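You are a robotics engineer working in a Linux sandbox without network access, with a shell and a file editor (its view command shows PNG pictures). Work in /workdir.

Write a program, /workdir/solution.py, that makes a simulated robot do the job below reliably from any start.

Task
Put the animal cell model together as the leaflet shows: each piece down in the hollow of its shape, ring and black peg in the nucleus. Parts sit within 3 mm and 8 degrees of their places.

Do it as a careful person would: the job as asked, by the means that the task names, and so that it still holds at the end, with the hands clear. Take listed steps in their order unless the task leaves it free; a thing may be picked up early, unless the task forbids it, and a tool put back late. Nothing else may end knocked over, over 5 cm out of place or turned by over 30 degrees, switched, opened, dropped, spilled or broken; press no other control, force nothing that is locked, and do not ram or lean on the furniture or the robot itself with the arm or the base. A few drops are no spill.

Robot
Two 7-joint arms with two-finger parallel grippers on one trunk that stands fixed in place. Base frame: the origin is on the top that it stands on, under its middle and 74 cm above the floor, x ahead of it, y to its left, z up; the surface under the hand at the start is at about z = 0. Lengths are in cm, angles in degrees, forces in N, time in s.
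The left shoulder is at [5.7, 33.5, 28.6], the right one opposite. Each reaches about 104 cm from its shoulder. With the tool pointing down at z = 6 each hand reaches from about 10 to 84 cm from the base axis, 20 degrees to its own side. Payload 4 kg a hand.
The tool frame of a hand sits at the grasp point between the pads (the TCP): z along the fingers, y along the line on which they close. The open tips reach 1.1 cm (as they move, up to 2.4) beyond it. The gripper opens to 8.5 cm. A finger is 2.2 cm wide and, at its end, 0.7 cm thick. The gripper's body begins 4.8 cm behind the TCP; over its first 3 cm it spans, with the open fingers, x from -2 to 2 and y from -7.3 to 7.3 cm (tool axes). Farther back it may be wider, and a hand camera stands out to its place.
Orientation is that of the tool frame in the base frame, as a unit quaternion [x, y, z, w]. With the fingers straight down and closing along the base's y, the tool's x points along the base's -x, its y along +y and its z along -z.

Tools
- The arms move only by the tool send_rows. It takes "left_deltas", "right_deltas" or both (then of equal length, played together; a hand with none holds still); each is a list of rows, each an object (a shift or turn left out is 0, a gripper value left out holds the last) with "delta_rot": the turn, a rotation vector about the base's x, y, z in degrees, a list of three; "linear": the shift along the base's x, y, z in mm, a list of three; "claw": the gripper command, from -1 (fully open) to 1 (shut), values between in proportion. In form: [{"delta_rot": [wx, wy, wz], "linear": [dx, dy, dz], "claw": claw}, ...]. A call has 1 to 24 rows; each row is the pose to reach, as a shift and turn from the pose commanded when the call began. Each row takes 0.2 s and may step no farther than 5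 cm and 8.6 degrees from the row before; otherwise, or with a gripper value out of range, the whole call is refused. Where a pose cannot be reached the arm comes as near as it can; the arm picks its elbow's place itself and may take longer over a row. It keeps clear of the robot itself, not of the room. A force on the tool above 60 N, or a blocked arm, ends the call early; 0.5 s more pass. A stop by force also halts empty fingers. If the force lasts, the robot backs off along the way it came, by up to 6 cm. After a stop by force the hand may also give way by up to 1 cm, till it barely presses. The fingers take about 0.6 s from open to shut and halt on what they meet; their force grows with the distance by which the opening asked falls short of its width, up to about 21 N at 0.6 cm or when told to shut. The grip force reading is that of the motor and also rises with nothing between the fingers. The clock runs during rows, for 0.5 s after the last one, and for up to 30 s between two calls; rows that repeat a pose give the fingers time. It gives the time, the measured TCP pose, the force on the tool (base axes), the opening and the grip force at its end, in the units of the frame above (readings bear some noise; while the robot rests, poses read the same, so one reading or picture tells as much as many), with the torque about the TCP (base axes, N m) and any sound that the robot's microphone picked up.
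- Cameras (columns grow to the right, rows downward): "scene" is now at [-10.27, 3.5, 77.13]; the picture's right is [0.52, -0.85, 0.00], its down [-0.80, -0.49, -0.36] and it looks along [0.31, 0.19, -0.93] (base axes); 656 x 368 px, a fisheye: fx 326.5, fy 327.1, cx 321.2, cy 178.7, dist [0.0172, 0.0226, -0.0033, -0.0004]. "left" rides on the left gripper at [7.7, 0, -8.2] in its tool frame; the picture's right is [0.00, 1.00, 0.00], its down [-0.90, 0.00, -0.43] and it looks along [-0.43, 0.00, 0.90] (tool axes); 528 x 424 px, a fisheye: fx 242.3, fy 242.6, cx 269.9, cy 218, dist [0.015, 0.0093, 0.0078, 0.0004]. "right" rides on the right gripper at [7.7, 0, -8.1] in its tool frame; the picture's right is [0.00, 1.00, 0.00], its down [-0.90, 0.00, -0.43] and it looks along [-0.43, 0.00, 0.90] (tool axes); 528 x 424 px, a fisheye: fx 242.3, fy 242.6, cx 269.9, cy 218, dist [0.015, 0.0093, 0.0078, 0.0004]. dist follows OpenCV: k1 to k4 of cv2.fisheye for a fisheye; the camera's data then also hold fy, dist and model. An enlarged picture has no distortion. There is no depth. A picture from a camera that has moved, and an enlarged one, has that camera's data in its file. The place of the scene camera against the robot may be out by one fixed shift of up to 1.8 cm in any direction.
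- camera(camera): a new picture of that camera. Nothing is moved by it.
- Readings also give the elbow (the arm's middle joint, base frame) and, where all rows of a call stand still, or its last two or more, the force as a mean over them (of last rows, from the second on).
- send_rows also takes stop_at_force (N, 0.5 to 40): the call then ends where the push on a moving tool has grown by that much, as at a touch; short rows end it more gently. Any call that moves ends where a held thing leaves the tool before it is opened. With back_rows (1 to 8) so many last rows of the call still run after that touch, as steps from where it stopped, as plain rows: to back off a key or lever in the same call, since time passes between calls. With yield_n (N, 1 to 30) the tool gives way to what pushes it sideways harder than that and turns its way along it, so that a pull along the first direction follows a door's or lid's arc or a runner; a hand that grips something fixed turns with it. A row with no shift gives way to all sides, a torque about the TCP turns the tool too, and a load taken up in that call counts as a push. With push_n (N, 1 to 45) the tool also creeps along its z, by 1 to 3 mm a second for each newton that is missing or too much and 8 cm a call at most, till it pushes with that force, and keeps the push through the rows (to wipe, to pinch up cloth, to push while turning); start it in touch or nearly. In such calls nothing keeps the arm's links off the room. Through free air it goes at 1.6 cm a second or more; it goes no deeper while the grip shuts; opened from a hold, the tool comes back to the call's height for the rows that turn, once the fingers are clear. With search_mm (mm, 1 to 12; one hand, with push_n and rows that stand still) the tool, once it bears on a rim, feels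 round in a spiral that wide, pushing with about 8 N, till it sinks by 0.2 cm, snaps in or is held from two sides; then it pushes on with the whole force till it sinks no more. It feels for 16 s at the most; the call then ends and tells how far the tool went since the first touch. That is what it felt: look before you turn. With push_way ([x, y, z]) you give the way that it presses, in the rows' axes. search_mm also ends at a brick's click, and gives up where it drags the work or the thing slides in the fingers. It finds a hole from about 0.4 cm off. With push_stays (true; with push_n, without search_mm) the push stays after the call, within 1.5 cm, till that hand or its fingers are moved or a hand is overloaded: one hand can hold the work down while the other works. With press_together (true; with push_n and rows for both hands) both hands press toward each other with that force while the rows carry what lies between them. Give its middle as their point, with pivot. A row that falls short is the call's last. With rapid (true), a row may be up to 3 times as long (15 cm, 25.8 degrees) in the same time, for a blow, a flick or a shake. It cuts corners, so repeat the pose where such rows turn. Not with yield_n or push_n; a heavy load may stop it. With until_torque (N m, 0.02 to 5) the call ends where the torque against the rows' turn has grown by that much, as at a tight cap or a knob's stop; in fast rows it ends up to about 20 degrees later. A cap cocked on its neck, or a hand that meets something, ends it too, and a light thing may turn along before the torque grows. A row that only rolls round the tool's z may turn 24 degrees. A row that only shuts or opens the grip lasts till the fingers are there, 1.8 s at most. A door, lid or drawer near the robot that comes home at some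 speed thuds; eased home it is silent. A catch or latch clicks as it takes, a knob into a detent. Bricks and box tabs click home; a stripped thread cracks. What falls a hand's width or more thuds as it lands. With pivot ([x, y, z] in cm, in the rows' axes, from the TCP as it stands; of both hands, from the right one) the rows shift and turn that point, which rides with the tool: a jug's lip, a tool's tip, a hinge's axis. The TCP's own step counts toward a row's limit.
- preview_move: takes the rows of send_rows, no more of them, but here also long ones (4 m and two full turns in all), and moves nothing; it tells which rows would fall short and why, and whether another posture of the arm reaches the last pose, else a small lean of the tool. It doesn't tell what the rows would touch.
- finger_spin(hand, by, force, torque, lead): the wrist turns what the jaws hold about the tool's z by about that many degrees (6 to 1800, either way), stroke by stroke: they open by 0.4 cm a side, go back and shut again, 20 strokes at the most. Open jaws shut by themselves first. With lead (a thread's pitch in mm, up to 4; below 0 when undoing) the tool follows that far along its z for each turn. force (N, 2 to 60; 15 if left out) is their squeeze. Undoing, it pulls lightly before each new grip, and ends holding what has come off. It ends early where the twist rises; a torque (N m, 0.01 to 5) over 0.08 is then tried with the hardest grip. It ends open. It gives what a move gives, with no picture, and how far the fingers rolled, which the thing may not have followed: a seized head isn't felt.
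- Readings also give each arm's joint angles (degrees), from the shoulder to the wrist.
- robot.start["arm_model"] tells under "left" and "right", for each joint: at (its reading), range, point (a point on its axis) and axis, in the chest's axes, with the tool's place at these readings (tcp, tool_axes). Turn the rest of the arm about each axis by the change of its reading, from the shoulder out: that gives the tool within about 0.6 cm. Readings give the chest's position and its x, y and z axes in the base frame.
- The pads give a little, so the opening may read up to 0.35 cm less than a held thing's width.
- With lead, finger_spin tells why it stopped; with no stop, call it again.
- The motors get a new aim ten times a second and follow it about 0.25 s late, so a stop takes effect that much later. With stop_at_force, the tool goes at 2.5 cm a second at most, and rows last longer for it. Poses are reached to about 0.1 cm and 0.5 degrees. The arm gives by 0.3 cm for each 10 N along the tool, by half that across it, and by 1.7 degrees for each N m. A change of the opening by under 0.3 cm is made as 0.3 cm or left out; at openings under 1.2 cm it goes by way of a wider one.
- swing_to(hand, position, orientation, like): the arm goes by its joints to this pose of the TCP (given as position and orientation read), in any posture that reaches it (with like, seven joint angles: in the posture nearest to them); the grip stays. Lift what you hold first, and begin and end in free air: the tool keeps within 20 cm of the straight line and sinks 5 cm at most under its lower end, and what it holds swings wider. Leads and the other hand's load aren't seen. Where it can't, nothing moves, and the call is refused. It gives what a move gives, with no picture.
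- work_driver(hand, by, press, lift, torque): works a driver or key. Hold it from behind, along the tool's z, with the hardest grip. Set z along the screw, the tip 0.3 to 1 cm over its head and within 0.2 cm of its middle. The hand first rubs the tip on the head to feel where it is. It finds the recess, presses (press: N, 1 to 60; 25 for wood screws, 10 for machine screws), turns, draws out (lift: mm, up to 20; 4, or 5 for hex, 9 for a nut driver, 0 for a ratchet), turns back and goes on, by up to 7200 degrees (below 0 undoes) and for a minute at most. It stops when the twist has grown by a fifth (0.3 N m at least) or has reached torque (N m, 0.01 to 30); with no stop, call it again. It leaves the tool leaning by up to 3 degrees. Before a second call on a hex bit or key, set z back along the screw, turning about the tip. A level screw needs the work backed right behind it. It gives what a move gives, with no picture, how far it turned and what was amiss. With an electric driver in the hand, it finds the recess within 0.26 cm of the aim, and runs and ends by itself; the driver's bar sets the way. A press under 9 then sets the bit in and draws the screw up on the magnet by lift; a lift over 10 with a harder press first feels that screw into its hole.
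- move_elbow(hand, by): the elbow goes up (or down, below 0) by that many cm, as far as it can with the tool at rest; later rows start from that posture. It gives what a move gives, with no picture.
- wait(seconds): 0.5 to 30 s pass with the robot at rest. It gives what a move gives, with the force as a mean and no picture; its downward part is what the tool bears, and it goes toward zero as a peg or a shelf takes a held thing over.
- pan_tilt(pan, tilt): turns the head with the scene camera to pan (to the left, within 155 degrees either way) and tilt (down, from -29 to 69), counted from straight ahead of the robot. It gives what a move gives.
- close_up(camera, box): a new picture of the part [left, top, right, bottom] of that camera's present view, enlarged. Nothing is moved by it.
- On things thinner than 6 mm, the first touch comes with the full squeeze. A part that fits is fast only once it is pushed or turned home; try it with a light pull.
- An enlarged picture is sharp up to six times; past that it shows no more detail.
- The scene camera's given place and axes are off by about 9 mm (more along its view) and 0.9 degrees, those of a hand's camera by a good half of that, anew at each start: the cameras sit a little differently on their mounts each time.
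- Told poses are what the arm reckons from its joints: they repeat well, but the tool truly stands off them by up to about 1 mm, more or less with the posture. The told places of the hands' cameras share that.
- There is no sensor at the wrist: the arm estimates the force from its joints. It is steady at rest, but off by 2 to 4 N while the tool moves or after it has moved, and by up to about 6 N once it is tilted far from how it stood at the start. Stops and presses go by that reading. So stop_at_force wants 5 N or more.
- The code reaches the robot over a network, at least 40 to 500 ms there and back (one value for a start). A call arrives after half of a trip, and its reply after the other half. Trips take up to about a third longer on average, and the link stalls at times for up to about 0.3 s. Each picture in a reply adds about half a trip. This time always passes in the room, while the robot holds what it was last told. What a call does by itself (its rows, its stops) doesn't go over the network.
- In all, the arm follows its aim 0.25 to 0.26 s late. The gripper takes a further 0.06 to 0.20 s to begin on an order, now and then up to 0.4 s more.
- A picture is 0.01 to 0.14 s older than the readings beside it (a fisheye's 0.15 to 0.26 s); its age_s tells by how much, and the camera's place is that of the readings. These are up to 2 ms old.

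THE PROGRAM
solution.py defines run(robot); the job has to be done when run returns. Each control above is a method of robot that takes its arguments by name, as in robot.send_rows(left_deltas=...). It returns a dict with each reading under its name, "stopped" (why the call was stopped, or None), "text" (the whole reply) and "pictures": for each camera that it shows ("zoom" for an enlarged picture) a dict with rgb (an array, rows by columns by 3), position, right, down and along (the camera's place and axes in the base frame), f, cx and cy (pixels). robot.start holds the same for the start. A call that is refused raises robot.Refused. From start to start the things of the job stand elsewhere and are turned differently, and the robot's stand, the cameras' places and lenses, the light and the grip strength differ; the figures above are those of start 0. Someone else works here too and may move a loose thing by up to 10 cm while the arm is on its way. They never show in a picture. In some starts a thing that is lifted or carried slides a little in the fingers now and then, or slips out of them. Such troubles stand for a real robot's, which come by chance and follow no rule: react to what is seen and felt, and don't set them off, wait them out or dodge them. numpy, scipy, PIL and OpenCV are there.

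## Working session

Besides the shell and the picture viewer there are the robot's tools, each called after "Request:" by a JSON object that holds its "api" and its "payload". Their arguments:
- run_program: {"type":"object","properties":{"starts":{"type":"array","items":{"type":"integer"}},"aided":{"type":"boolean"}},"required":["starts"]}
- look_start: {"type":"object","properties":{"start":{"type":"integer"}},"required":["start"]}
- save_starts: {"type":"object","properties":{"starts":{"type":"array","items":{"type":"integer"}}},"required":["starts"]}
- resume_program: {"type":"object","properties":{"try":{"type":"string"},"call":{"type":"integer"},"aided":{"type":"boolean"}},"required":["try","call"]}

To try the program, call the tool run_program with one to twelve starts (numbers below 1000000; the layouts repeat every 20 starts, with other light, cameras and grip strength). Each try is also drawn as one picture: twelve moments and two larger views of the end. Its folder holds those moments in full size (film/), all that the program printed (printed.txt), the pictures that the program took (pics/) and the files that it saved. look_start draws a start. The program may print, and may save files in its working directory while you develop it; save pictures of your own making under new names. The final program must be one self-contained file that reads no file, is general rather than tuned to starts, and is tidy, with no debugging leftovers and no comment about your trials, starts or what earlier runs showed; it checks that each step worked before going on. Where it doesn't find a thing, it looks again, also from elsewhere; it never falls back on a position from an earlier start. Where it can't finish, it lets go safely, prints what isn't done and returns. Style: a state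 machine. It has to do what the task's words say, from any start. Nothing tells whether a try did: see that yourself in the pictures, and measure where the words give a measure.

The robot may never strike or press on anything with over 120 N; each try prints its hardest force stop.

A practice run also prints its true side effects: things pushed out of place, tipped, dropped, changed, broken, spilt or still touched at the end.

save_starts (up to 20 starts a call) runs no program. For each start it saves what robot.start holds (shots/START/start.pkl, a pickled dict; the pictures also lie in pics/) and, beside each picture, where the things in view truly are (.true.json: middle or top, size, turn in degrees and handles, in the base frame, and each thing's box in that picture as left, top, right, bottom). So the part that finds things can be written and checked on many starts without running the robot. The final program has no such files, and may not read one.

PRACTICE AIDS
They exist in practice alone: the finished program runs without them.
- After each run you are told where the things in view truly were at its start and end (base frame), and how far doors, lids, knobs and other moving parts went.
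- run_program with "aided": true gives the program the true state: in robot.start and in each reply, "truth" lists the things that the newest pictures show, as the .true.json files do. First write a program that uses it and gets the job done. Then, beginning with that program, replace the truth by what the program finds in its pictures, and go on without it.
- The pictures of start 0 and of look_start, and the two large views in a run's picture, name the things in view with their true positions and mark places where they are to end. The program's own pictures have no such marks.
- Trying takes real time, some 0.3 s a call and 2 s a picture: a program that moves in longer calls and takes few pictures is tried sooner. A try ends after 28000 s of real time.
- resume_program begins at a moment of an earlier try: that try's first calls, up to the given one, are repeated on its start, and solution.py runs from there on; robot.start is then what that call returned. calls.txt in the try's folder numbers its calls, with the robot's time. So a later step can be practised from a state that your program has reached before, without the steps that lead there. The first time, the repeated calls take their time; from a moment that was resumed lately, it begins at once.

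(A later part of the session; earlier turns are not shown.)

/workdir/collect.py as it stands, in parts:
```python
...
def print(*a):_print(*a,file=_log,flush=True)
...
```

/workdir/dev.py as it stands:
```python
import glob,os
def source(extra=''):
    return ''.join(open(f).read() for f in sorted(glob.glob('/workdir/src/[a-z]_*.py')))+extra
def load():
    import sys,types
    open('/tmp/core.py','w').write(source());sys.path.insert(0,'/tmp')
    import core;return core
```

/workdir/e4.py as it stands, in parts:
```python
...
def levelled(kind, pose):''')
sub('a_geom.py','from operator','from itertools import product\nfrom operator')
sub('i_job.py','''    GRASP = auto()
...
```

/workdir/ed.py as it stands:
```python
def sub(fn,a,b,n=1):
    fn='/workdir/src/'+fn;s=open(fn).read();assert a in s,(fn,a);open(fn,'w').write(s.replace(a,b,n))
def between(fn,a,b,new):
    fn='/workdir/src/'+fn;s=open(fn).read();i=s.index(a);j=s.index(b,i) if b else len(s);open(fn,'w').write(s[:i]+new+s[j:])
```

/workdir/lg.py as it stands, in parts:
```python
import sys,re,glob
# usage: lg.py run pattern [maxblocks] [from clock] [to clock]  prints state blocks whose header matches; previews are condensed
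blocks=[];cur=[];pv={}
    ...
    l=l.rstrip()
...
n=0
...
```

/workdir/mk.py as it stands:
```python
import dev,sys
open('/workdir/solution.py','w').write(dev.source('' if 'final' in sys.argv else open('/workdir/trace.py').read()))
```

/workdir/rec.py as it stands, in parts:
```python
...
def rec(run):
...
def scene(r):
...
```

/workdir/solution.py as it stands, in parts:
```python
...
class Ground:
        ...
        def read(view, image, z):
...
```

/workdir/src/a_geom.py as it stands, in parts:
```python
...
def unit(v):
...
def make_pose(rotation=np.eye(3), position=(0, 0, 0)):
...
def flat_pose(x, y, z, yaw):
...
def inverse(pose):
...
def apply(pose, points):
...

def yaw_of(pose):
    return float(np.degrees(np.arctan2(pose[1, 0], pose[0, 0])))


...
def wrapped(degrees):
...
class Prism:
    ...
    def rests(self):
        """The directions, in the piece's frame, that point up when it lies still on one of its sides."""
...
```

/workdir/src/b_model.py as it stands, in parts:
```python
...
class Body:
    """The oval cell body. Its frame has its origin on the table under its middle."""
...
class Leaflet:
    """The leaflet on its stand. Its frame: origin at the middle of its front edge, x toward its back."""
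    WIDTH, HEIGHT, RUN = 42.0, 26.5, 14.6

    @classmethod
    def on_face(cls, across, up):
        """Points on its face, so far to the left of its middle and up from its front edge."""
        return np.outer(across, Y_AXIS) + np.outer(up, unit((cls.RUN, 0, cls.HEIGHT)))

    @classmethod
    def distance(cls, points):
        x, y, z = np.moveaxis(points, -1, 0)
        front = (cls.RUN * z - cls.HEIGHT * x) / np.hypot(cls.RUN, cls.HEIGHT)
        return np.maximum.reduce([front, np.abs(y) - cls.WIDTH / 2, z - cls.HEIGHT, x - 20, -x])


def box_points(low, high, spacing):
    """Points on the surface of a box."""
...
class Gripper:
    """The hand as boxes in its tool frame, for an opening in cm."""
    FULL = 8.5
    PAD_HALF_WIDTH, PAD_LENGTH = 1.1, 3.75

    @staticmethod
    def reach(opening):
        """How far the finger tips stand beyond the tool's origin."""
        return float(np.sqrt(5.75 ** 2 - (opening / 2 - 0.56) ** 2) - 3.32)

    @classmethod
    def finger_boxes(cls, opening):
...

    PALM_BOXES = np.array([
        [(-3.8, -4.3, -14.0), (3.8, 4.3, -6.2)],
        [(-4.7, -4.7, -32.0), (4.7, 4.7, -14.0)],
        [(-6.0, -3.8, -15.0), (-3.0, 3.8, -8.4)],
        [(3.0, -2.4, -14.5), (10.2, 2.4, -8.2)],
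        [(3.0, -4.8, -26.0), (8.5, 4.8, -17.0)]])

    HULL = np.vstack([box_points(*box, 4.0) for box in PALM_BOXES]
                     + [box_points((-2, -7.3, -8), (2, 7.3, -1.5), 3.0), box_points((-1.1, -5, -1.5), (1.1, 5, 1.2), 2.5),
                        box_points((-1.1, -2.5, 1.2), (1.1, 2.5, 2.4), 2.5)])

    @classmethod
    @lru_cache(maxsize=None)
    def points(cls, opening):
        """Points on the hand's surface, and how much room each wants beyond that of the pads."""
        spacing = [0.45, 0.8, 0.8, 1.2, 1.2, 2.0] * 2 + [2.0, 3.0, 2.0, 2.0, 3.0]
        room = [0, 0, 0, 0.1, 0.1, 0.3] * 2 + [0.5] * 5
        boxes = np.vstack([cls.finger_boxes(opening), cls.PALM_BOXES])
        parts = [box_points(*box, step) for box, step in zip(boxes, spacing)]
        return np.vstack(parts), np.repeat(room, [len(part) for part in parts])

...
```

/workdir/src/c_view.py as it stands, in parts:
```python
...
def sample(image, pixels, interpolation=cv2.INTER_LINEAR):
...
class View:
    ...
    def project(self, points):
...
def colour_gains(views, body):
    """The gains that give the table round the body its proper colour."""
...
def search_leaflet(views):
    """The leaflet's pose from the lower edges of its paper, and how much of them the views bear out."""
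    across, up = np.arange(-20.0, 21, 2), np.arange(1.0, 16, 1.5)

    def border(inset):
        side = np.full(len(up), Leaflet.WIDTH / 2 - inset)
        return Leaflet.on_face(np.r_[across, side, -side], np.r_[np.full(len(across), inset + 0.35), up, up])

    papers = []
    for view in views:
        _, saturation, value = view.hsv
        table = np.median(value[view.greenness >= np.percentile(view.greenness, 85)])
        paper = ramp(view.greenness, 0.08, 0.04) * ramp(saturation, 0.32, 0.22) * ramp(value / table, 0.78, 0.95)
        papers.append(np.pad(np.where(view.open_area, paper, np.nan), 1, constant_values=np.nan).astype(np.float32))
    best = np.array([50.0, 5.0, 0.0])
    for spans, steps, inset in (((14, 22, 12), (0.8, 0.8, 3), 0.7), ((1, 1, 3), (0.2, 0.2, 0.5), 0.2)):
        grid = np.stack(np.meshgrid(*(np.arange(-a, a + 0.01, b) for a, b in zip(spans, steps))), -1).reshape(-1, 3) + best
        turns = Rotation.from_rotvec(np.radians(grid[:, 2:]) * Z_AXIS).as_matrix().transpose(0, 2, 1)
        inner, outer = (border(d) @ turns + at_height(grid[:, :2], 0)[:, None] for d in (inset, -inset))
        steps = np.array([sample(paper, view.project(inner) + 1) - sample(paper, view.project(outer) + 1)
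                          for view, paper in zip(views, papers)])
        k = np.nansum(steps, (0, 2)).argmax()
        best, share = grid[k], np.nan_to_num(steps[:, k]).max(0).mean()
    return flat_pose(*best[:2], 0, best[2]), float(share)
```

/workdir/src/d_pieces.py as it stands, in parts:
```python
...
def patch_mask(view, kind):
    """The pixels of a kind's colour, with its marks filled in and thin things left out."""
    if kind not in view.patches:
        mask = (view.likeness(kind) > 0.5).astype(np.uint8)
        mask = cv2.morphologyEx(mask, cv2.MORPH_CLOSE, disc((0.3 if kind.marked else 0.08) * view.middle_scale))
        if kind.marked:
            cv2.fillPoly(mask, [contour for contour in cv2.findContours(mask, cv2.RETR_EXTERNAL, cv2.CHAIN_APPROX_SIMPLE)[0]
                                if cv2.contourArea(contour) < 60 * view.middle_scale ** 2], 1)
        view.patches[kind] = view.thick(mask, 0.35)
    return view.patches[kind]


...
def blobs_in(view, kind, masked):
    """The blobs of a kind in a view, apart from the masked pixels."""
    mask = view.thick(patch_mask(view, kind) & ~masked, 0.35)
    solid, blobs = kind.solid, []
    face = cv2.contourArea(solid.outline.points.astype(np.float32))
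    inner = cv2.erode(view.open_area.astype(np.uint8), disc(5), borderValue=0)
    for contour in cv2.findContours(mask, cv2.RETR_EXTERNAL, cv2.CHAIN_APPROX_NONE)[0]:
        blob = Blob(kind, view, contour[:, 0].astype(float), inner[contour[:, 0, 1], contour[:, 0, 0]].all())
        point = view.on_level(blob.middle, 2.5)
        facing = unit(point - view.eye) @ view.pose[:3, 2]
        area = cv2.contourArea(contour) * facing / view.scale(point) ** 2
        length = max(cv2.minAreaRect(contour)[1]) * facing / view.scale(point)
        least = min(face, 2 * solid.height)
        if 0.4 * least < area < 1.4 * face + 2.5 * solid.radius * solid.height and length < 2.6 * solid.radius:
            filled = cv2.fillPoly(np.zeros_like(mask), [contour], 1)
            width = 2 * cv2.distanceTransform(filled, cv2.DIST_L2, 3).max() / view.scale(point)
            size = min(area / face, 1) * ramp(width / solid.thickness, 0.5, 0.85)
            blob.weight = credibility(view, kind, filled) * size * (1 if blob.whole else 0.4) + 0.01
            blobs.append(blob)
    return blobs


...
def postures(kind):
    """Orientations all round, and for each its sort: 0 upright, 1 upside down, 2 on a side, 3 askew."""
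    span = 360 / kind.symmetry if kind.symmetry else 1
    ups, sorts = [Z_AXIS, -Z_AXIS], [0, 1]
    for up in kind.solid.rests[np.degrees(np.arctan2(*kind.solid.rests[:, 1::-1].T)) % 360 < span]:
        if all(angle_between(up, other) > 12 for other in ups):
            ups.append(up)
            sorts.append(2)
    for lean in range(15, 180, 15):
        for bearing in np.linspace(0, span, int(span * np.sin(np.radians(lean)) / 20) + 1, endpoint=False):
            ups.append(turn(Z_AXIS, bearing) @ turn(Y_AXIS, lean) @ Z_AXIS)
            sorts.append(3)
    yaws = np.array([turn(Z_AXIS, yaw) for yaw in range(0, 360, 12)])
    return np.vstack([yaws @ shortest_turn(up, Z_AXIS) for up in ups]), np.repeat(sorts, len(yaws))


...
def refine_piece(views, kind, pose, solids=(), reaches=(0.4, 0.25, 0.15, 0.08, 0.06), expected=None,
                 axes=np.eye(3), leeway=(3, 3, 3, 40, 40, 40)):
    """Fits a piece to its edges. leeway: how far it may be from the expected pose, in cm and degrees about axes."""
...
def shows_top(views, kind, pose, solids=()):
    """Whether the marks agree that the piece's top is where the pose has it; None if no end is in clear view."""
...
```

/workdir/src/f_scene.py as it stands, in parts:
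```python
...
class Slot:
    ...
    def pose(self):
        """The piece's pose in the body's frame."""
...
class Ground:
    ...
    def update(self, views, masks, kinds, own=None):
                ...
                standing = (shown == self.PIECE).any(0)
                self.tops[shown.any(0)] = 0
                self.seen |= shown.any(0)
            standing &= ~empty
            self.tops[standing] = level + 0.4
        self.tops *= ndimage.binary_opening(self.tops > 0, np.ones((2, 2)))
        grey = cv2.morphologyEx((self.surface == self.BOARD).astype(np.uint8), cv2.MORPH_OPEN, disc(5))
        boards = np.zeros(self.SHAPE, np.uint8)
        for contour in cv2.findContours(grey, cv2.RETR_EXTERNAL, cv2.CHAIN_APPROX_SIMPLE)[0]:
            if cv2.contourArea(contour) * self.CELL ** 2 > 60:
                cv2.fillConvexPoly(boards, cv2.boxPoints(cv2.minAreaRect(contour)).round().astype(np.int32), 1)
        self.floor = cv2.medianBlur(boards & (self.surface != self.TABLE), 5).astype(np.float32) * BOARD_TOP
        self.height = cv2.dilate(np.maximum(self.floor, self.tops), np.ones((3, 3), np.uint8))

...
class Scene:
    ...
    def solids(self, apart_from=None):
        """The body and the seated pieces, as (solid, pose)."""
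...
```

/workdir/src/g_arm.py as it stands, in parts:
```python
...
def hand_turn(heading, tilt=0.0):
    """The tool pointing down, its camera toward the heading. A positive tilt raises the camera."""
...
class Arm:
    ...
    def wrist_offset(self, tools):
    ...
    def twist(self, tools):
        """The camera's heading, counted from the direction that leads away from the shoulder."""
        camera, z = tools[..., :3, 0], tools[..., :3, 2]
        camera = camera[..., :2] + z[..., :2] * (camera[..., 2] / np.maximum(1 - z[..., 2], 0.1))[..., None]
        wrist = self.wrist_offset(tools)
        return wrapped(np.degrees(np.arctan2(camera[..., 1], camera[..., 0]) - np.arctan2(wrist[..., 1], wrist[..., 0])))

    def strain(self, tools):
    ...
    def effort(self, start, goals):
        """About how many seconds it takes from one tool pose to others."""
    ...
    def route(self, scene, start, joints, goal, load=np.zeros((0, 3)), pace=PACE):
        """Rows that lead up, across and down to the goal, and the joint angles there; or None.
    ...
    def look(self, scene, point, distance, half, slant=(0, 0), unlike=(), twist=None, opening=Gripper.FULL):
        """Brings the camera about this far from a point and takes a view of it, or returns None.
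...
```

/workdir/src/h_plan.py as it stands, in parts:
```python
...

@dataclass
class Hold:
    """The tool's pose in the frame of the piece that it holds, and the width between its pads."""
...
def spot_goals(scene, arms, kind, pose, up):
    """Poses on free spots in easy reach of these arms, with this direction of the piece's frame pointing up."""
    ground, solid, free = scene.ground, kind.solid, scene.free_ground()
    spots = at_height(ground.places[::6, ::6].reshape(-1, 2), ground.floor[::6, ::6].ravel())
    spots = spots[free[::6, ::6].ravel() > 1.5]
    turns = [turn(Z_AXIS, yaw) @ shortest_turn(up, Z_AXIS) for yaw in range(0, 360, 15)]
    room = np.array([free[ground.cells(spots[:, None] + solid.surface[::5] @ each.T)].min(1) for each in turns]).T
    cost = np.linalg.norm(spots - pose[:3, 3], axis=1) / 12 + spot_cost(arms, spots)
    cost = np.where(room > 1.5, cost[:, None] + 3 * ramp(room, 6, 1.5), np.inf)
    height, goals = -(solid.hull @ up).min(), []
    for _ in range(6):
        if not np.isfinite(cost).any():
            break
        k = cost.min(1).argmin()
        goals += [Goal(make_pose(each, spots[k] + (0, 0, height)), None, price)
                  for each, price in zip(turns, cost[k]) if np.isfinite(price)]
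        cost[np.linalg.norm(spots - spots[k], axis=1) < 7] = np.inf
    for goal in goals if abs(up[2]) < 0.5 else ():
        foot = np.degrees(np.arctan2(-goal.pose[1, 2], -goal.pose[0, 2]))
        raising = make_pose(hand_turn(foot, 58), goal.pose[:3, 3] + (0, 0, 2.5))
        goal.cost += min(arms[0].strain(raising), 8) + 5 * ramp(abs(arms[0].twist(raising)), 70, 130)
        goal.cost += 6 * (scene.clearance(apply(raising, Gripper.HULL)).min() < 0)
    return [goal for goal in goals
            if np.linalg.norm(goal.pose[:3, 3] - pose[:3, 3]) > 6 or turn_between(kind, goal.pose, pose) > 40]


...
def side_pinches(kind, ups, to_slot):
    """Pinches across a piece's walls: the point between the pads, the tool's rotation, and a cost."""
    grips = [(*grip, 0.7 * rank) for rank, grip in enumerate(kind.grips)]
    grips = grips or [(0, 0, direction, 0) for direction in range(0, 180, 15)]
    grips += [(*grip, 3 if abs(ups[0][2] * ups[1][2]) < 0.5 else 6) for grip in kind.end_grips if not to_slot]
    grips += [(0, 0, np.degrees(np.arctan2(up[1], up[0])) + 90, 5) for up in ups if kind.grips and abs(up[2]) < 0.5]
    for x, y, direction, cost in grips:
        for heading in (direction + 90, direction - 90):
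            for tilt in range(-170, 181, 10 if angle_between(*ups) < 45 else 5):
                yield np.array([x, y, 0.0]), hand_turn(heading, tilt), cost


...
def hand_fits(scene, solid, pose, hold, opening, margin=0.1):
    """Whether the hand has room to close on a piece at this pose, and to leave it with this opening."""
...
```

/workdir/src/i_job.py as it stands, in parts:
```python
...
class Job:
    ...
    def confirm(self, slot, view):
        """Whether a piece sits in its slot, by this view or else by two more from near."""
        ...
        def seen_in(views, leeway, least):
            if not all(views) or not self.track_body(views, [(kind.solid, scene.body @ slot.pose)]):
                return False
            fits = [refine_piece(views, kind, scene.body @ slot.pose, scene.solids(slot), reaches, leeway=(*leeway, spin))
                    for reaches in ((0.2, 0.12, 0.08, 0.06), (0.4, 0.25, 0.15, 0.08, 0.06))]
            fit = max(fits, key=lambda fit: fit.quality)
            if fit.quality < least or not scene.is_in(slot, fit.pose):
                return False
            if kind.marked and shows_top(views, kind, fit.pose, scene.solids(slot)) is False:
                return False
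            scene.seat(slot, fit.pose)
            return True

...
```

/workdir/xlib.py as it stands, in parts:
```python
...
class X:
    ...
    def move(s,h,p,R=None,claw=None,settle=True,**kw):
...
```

```bash
cd /workdir; for s in 117 3; do python3 lg.py 012_start$s 'push->|plan->PUSH' | cut -c1-170; done; python3 - <<'EOF'
from rec import *
for run in('012_start117','012_start3'):
    last={}
    for n,r in enumerate(rec(run)):
        for t in r['truth']:
            if 'board' in t['name']:
                key=t['centre'][1]>5;c=np.r_[t['centre'][:2],t['yaw']]
                if key in last and np.abs(c-last[key]).max()>.15:print(run,n,round(r['clock']),r['state'],r['kind'],last[key],c)
                last[key]=c
EOF
```

```text
    PUSH plan nucleus [41.9, 35.1, 1.9] ([36.7, 38.1, 1.9], 1.5)
    feel True [-0.07, -0.09, -0.03] F [-0.8, 1.5, -1.6] w 0.0
    feel True [0.05, 0.07, -0.0] F [-0.8, -0.9, -0.8] w 0.0
88 l nucleu push->INSPECT
    PUSH plan chromatin ring [21.7, 53.4, 1.5] ([24.7, 58.6, 1.5], 1.9)
    feel True [0.02, 0.03, -0.02] F [-1.9, 0.4, -0.8] w 0.0
    feel True [-0.03, 0.06, 0.0] F [-2.3, 1.5, -1.5] w 0.0
138 l chroma push->INSPECT
    PUSH plan black peg [46.8, 50.6, 2.2] ([41.0, 49.1, 2.2], 3.0)
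    feel True [-0.08, -0.04, 0.03] F [-1.5, 0.9, -0.2] w 0.0
    feel True [0.04, 0.0, -0.0] F [-1.6, 2.2, -1.6] w 0.0
197 l black  push->INSPECT
    PUSH plan smooth reticulum [48.3, -11.1, 2.0] ([42.3, -11.1, 2.0], 3.4)
    feel True [0.06, 0.02, -0.03] F [-0.1, -0.7, -0.5] w 0.0
    feel True [-0.02, -0.02, 0.05] F [-0.2, 0.0, 0.4] w 0.0
347 r smooth push->INSPECT
    PUSH plan golgi body [49.7, -27.0, 1.9] ([52.7, -21.8, 1.9], 9.3)
    feel True [-0.04, 0.04, -0.04] F [-1.4, -0.9, 2.0] w 0.0
    feel True [-0.01, 0.09, 0.02] F [-1.5, -0.5, 0.1] w 0.0
408 r golgi  push->INSPECT
    PUSH plan centrosome [23.2, -12.2, 1.9] ([24.8, -6.4, 1.9], 9.7)
    feel True [0.01, -0.02, -0.06] F [0.4, -0.6, -1.0] w 0.0
    feel True [-0.04, -0.01, -0.01] F [-0.2, 0.9, -0.8] w 0.0
463 r centro push->INSPECT
    PUSH plan mitochondrion [28.6, -9.1, 2.0] ([22.6, -9.1, 2.0], 3.9)
    feel True [0.01, 0.01, 0.0] F [-0.3, 0.0, -0.3] w 0.0
    feel True [-0.02, 0.03, 0.01] F [0.5, 0.3, -1.0] w 0.0
512 r mitoch push->INSPECT
    PUSH plan lysosome [30.5, -17.5, 1.8] ([25.3, -14.5, 1.8], 0.2)
    feel True [0.01, -0.04, -0.0] F [-1.3, 1.5, -0.8] w 0.0
    feel True [-0.06, 0.02, -0.03] F [-1.7, 1.4, -1.0] w 0.0
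656 l lysoso push->INSPECT
    PUSH plan nucleus [31.0, 30.0, 2.0] ([37.0, 30.0, 2.0], 9.6)
    feel True [-0.06, 0.02, 0.03] F [-1.4, 1.0, 0.3] w 0.0
    feel True [0.02, -0.01, -0.0] F [-1.2, 0.6, 1.5] w 0.0
90 l nucleu push->INSPECT
    PUSH plan chromatin ring [35.7, 43.0, 1.6] ([41.7, 43.0, 1.6], 1.0)
    feel True [-0.08, -0.06, -0.06] F [-0.2, 0.2, 0.9] w 0.0
    feel True [0.08, -0.04, 0.02] F [-2.5, -1.1, 0.7] w 0.0
144 l chroma push->INSPECT
    PUSH plan black peg [36.9, 50.8, 1.6] ([42.1, 53.8, 1.6], 1.2)
    feel True [0.0, -0.01, -0.01] F [-0.9, 0.1, 0.6] w 0.0
    feel True [-0.02, 0.03, 0.0] F [-2.3, -0.4, -0.7] w 0.0
197 l black  push->INSPECT
    PUSH plan rough reticulum [46.4, 33.0, 2.0] ([40.6, 31.5, 2.0], 0.2)
    feel True [0.02, -0.03, -0.01] F [-1.7, -0.7, -0.8] w 0.0
    feel True [0.02, 0.0, 0.07] F [0.3, -1.0, -0.4] w 0.0
248 l rough  push->INSPECT
    PUSH plan smooth reticulum [51.4, -21.0, 1.6] ([51.4, -27.0, 1.6], 9.1)
    feel True [-0.04, 0.02, -0.01] F [0.6, 1.2, -0.7] w 0.0
    feel True [0.03, -0.03, 0.1] F [-0.2, 1.6, 0.2] w 0.0
306 r smooth push->INSPECT
    PUSH plan golgi body [44.7, -34.3, 1.9] ([47.7, -39.5, 1.9], 0.1)
    feel True [-0.05, -0.08, -0.08] F [0.2, 0.9, -0.4] w 0.0
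    feel True [0.03, 0.01, 0.03] F [0.0, 1.1, 1.1] w 0.0
365 r golgi  push->INSPECT
    PUSH plan centrosome [28.5, -13.2, 1.9] ([34.3, -14.7, 1.9], 3.6)
    feel True [-0.01, 0.08, 0.01] F [-1.0, 0.3, -0.7] w 0.0
    feel True [0.01, -0.04, -0.0] F [-0.4, 1.2, -0.7] w 0.0
416 r centro push->INSPECT
    PUSH plan mitochondrion [23.1, -26.9, 2.0] ([28.3, -29.9, 2.0], 7.5)
    feel True [0.01, 0.02, -0.01] F [-0.4, 0.4, -1.0] w 0.0
    feel True [0.0, 0.04, 0.06] F [-1.5, -0.7, -1.4] w 0.0
481 l mitoch push->INSPECT
    PUSH plan lysosome [22.2, 31.5, 2.0] ([28.0, 29.9, 2.0], 6.9)
    feel True [-0.05, 0.07, -0.03] F [-0.2, -0.2, -1.4] w 0.0
    feel True [0.01, 0.02, 0.11] F [0.0, 1.5, -2.1] w 0.0
618 r lysoso push->INSPECT
012_start117 32 142 inspect chromatin ring [ 35.6  42.  -87. ] [ 35.9  42.3 -89. ]
012_start117 73 413 inspect golgi body [ 35.  -18.5 -90. ] [ 35.  -17.2 -86. ]
```

```bash
cd /workdir && awk 'length>120{print FILENAME":"FNR": "$0}' src/*.py; python3 mk.py final; python3 - <<'EOF'
import ast,re
s=open('/workdir/solution.py').read();t=ast.parse(s)
names=set()
for n in ast.walk(t):
    if isinstance(n,(ast.FunctionDef,ast.ClassDef)):names.add(n.name)
    if isinstance(n,ast.Name) and isinstance(n.ctx,ast.Store):names.add(n.id)
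    if isinstance(n,ast.Attribute) and isinstance(n.ctx,ast.Store):names.add(n.attr)
    if isinstance(n,ast.alias):names.add(n.asname or n.name)
print([n for n in names if len(re.findall(r'\b'+n+r'\b',s))<2])
for f in ast.walk(t):
    if isinstance(f,ast.FunctionDef):
        st={n.id for n in ast.walk(f) if isinstance(n,ast.Name) and isinstance(n.ctx,ast.Store)}|{a.arg for a in f.args.args}
        ld={n.id for n in ast.walk(f) if isinstance(n,ast.Name) and isinstance(n.ctx,ast.Load)}
        if st-ld-{'_','self','cls'}:print(f.name,st-ld-{'_','self'})
EOF
```

```text
src/b_model.py:178:                      + [box_points((-2, -7.3, -8), (2, 7.3, -1.5), 3.0), box_points((-1.1, -5, -1.5), (1.1, 5, 1.2), 2.5),
src/c_view.py:366:         grid = np.stack(np.meshgrid(*(np.arange(-a, a + 0.01, b) for a, b in zip(spans, steps))), -1).reshape(-1, 3) + best
src/d_pieces.py:34:             cv2.fillPoly(mask, [contour for contour in cv2.findContours(mask, cv2.RETR_EXTERNAL, cv2.CHAIN_APPROX_SIMPLE)[0]
src/d_pieces.py:92:     point = np.linalg.solve(sum(across) + level, sum(a @ blob.view.eye for a, blob in zip(across, blobs)) + level @ (0, 0, 2))
src/d_pieces.py:209:     others = [refine(start, reaches=(0.3, 0.2, 0.12, 0.08, 0.06), leeway=(0.4, 0.1, 0.4, 1, 10, 1.5)) for start in starts]
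src/g_arm.py:130:         return wrapped(np.degrees(np.arctan2(camera[..., 1], camera[..., 0]) - np.arctan2(wrist[..., 1], wrist[..., 0])))
src/g_arm.py:208:             rotation = min((step[3:], step[3:] - 2 * np.pi * unit(step[3:])), key=lambda way: np.linalg.norm(way - rotation))
src/g_arm.py:240:             tool, joints = next((home for home in homes if self.route(scene, self.tool, self.joints, home[0])), homes[0])
src/g_arm.py:272:         self.link.call("send_rows", **self.deltas([self.tool] * 2), push_n=8, push_way=[0, 0, -1], search_mm=10 * radius)
src/g_arm.py:316:         cost = slant_cost[:, None] + self.strain(tools) + 0.4 * self.effort(self.tool, tools) + np.maximum(tilts / 40, -tilts / 16)
src/h_plan.py:35:     return [Goal(scene.body @ slot.pose @ flat_pose(0, 0, 0, spin), slot) for slot in scene.vacant(kind) for spin in spins]
src/i_job.py:80:             view = arm.look(scene, apply(scene.body, (along, 0, Body.TOP)), distance, distance / 2, slant, twist=side * twist)
src/i_job.py:216:         fit = refine_piece([view], kind, move.pose, scene.solids(), leeway=(1, 1, 0.01, 0.1, 0.1, 10 if kind.symmetry else 0.1))
src/i_job.py:259:             if not hand_fits(scene, solid, move.goal.pose, Hold(inverse(self.in_hand), move.hold.width), move.release, -0.3):
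src/i_job.py:335:             wrong += [slot for slot in list(scene.seated) if slot.pose[0, 3] * along > 0 and not self.confirm(slot, view)]
src/i_job.py:370:         camera = Camera(self.arm.camera.correction, self.arm.camera.gains * colour_gains(self.overviews, self.scene.body))
src/i_job.py:445:             fits = [refine_piece(views, kind, scene.body @ slot.pose, scene.solids(slot), reaches, leeway=(*leeway, spin))
['recover', 'PAD_LENGTH', 'insert', 'inspect', 'survey', 'dropped', 'find_body', 'seek', 'choose', 'review', 'align', 'check']
```

```bash
cd /workdir && cat > e6.py <<'EOF'
from ed import *
between('b_model.py','    HULL = np.vstack(','    @classmethod\n    @lru_cache','''    HULL = np.vstack([box_points(*box, 4.0) for box in PALM_BOXES]
                     + [box_points((-2, -7.3, -8), (2, 7.3, -1.5), 3.0),
                        box_points((-1.1, -5, -1.5), (1.1, 5, 1.2), 2.5),
                        box_points((-1.1, -2.5, 1.2), (1.1, 2.5, 2.4), 2.5)])

''')
sub('b_model.py','PAD_HALF_WIDTH, PAD_LENGTH = 1.1, 3.75','PAD_HALF_WIDTH = 1.1')
sub('c_view.py','''        grid = np.stack(np.meshgrid(*(np.arange(-a, a + 0.01, b) for a, b in zip(spans, steps))), -1).reshape(-1, 3) + best
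''','''        grid = best + np.array(list(product(*(np.arange(-a, a + 0.01, b) for a, b in zip(spans, steps)))))
''')
sub('c_view.py','''        steps = np.array([sample(paper, view.project(inner) + 1) - sample(paper, view.project(outer) + 1)
                          for view, paper in zip(views, papers)])
        k = np.nansum(steps, (0, 2)).argmax()
        best, share = grid[k], np.nan_to_num(steps[:, k]).max(0).mean()''','''        contrast = np.array([sample(paper, view.project(inner) + 1) - sample(paper, view.project(outer) + 1)
                             for view, paper in zip(views, papers)])
        k = np.nansum(contrast, (0, 2)).argmax()
        best, share = grid[k], np.nan_to_num(contrast[:, k]).max(0).mean()''')
between('d_pieces.py','            cv2.fillPoly(mask, [contour for','        view.patches[kind] = ','''            patches = [contour for contour in contours_of(mask) if cv2.contourArea(contour) < 60 * view.middle_scale ** 2]
            cv2.fillPoly(mask, patches, 1)
''')
sub('d_pieces.py','''            patches = [contour for contour in contours_of(mask) if cv2.contourArea(contour) < 60 * view.middle_scale ** 2]
            cv2.fillPoly(mask, patches, 1)
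''','''            largest = 60 * view.middle_scale ** 2
            cv2.fillPoly(mask, [contour for contour in contours_of(mask) if cv2.contourArea(contour) < largest], 1)
''')
sub('d_pieces.py','cv2.findContours(mask, cv2.RETR_EXTERNAL, cv2.CHAIN_APPROX_NONE)[0]','contours_of(mask)')
sub('f_scene.py','cv2.findContours(grey, cv2.RETR_EXTERNAL, cv2.CHAIN_APPROX_SIMPLE)[0]','contours_of(grey)')
sub('c_view.py','''@dataclass
class Camera:''','''def contours_of(mask):
    return cv2.findContours(mask, cv2.RETR_EXTERNAL, cv2.CHAIN_APPROX_NONE)[0]


@dataclass
class Camera:''')
sub('d_pieces.py','''    point = np.linalg.solve(sum(across) + level, sum(a @ blob.view.eye for a, blob in zip(across, blobs)) + level @ (0, 0, 2))
''','''    pull = sum(a @ blob.view.eye for a, blob in zip(across, blobs))
    point = np.linalg.solve(sum(across) + level, pull + level @ (0, 0, 2))
''')
sub('d_pieces.py','''leeway=(0.4, 0.1, 0.4, 1, 10, 1.5)) for start in starts]''','''leeway=(0.4, 0.1, 0.4, 1, 10, 1.5))
              for start in starts]''')
sub('g_arm.py','''        wrist = self.wrist_offset(tools)
        return wrapped(np.degrees(np.arctan2(camera[..., 1], camera[..., 0]) - np.arctan2(wrist[..., 1], wrist[..., 0])))
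''','''        return wrapped(bearing_of(camera) - bearing_of(self.wrist_offset(tools)))
''')
sub('a_geom.py','''def yaw_of(pose):
    return float(np.degrees(np.arctan2(pose[1, 0], pose[0, 0])))
''','''def bearing_of(vectors):
    return np.degrees(np.arctan2(vectors[..., 1], vectors[..., 0]))


def yaw_of(pose):
    return float(bearing_of(pose[:3, 0]))
''')
sub('h_plan.py','np.degrees(np.arctan2(up[1], up[0])) + 90','bearing_of(up) + 90')
sub('h_plan.py','''        foot = np.degrees(np.arctan2(-goal.pose[1, 2], -goal.pose[0, 2]))
        raising = make_pose(hand_turn(foot, 58),''','''        raising = make_pose(hand_turn(bearing_of(-goal.pose[:3, 2]), 58),''')
sub('d_pieces.py','np.degrees(np.arctan2(*kind.solid.rests[:, 1::-1].T)) % 360','bearing_of(kind.solid.rests) % 360')
sub('d_pieces.py','''        for bearing in np.linspace(0, span, int(span * np.sin(np.radians(lean)) / 20) + 1, endpoint=False):''','''        for bearing in np.linspace(0, span, int(span * np.sin(np.radians(lean)) / 20) + 1, endpoint=False):''')
sub('g_arm.py','''            rotation = min((step[3:], step[3:] - 2 * np.pi * unit(step[3:])), key=lambda way: np.linalg.norm(way - rotation))
''','''            ways = np.array([step[3:], step[3:] - 2 * np.pi * unit(step[3:])])
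            rotation = ways[np.linalg.norm(ways - rotation, axis=1).argmin()]
''')
sub('g_arm.py','''            tool, joints = next((home for home in homes if self.route(scene, self.tool, self.joints, home[0])), homes[0])
''','''            open_homes = (home for home in homes if self.route(scene, self.tool, self.joints, home[0]))
            tool, joints = next(open_homes, homes[0])
''')
sub('g_arm.py','''push_n=8, push_way=[0, 0, -1], search_mm=10 * radius)''','''
                       push_n=8, push_way=[0, 0, -1], search_mm=10 * radius)''')
sub('g_arm.py','''[self.tool] * 2), 
''','''[self.tool] * 2),
''')
sub('g_arm.py','''0.4 * self.effort(self.tool, tools) + np.maximum(tilts / 40, -tilts / 16)
''','''0.4 * self.effort(self.tool, tools)
        cost += np.maximum(tilts / 40, -tilts / 16)
''')
sub('h_plan.py','''flat_pose(0, 0, 0, spin), slot) for slot in''','''flat_pose(0, 0, 0, spin), slot)
            for slot in''')
sub('i_job.py','''            view = arm.look(scene, apply(scene.body, (along, 0, Body.TOP)), distance, distance / 2, slant, twist=side * twist)
''','''            point = apply(scene.body, (along, 0, Body.TOP))
            view = arm.look(scene, point, distance, distance / 2, slant, twist=side * twist)
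''')
sub('i_job.py','''scene.solids(), leeway=(1, 1, 0.01, 0.1, 0.1, 10 if kind.symmetry else 0.1))''','''scene.solids(),
                           leeway=(1, 1, 0.01, 0.1, 0.1, 10 if kind.symmetry else 0.1))''')
sub('i_job.py','''            if not hand_fits(scene, solid, move.goal.pose, Hold(inverse(self.in_hand), move.hold.width), move.release, -0.3):
''','''            hold = Hold(inverse(self.in_hand), move.hold.width)
            if not hand_fits(scene, solid, move.goal.pose, hold, move.release, -0.3):
''')
sub('i_job.py','''            wrong += [slot for slot in list(scene.seated) if slot.pose[0, 3] * along > 0 and not self.confirm(slot, view)]
''','''            shown = [slot for slot in scene.seated if slot.pose[0, 3] * along > 0]
            wrong += [slot for slot in shown if not self.confirm(slot, view)]
''')
sub('i_job.py','''        camera = Camera(self.arm.camera.correction, self.arm.camera.gains * colour_gains(self.overviews, self.scene.body))
''','''        gains = self.arm.camera.gains * colour_gains(self.overviews, self.scene.body)
        camera = Camera(self.arm.camera.correction, gains)
''')
sub('i_job.py','''            fits = [refine_piece(views, kind, scene.body @ slot.pose, scene.solids(slot), reaches, leeway=(*leeway, spin))
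''','''            place, others = scene.body @ slot.pose, scene.solids(slot)
            fits = [refine_piece(views, kind, place, others, reaches, leeway=(*leeway, spin))
''')
sub('i_job.py','shows_top(views, kind, fit.pose, scene.solids(slot))','shows_top(views, kind, fit.pose, others)')
EOF
python3 e6.py; awk 'length>120{print FILENAME":"FNR": "$0}' src/*.py; grep -n " $" src/*.py; python3 t15.py | head -3; python3 mk.py; python3 -c "
import ast;ast.parse(open('solution.py').read())"; grep -c "_forced" solution.py
```

```text
golgi  [21. 16.] left (array([0., 6.]), -20, 21.0, True) 0.3
golgi  [21. 16.] right (array([-1.6, -5.8]), 0, 8.4, True) 0.3
black  [42. 23.] left (array([ 3. , -5.2]), 40, 10.3, True) 0.4
0
```

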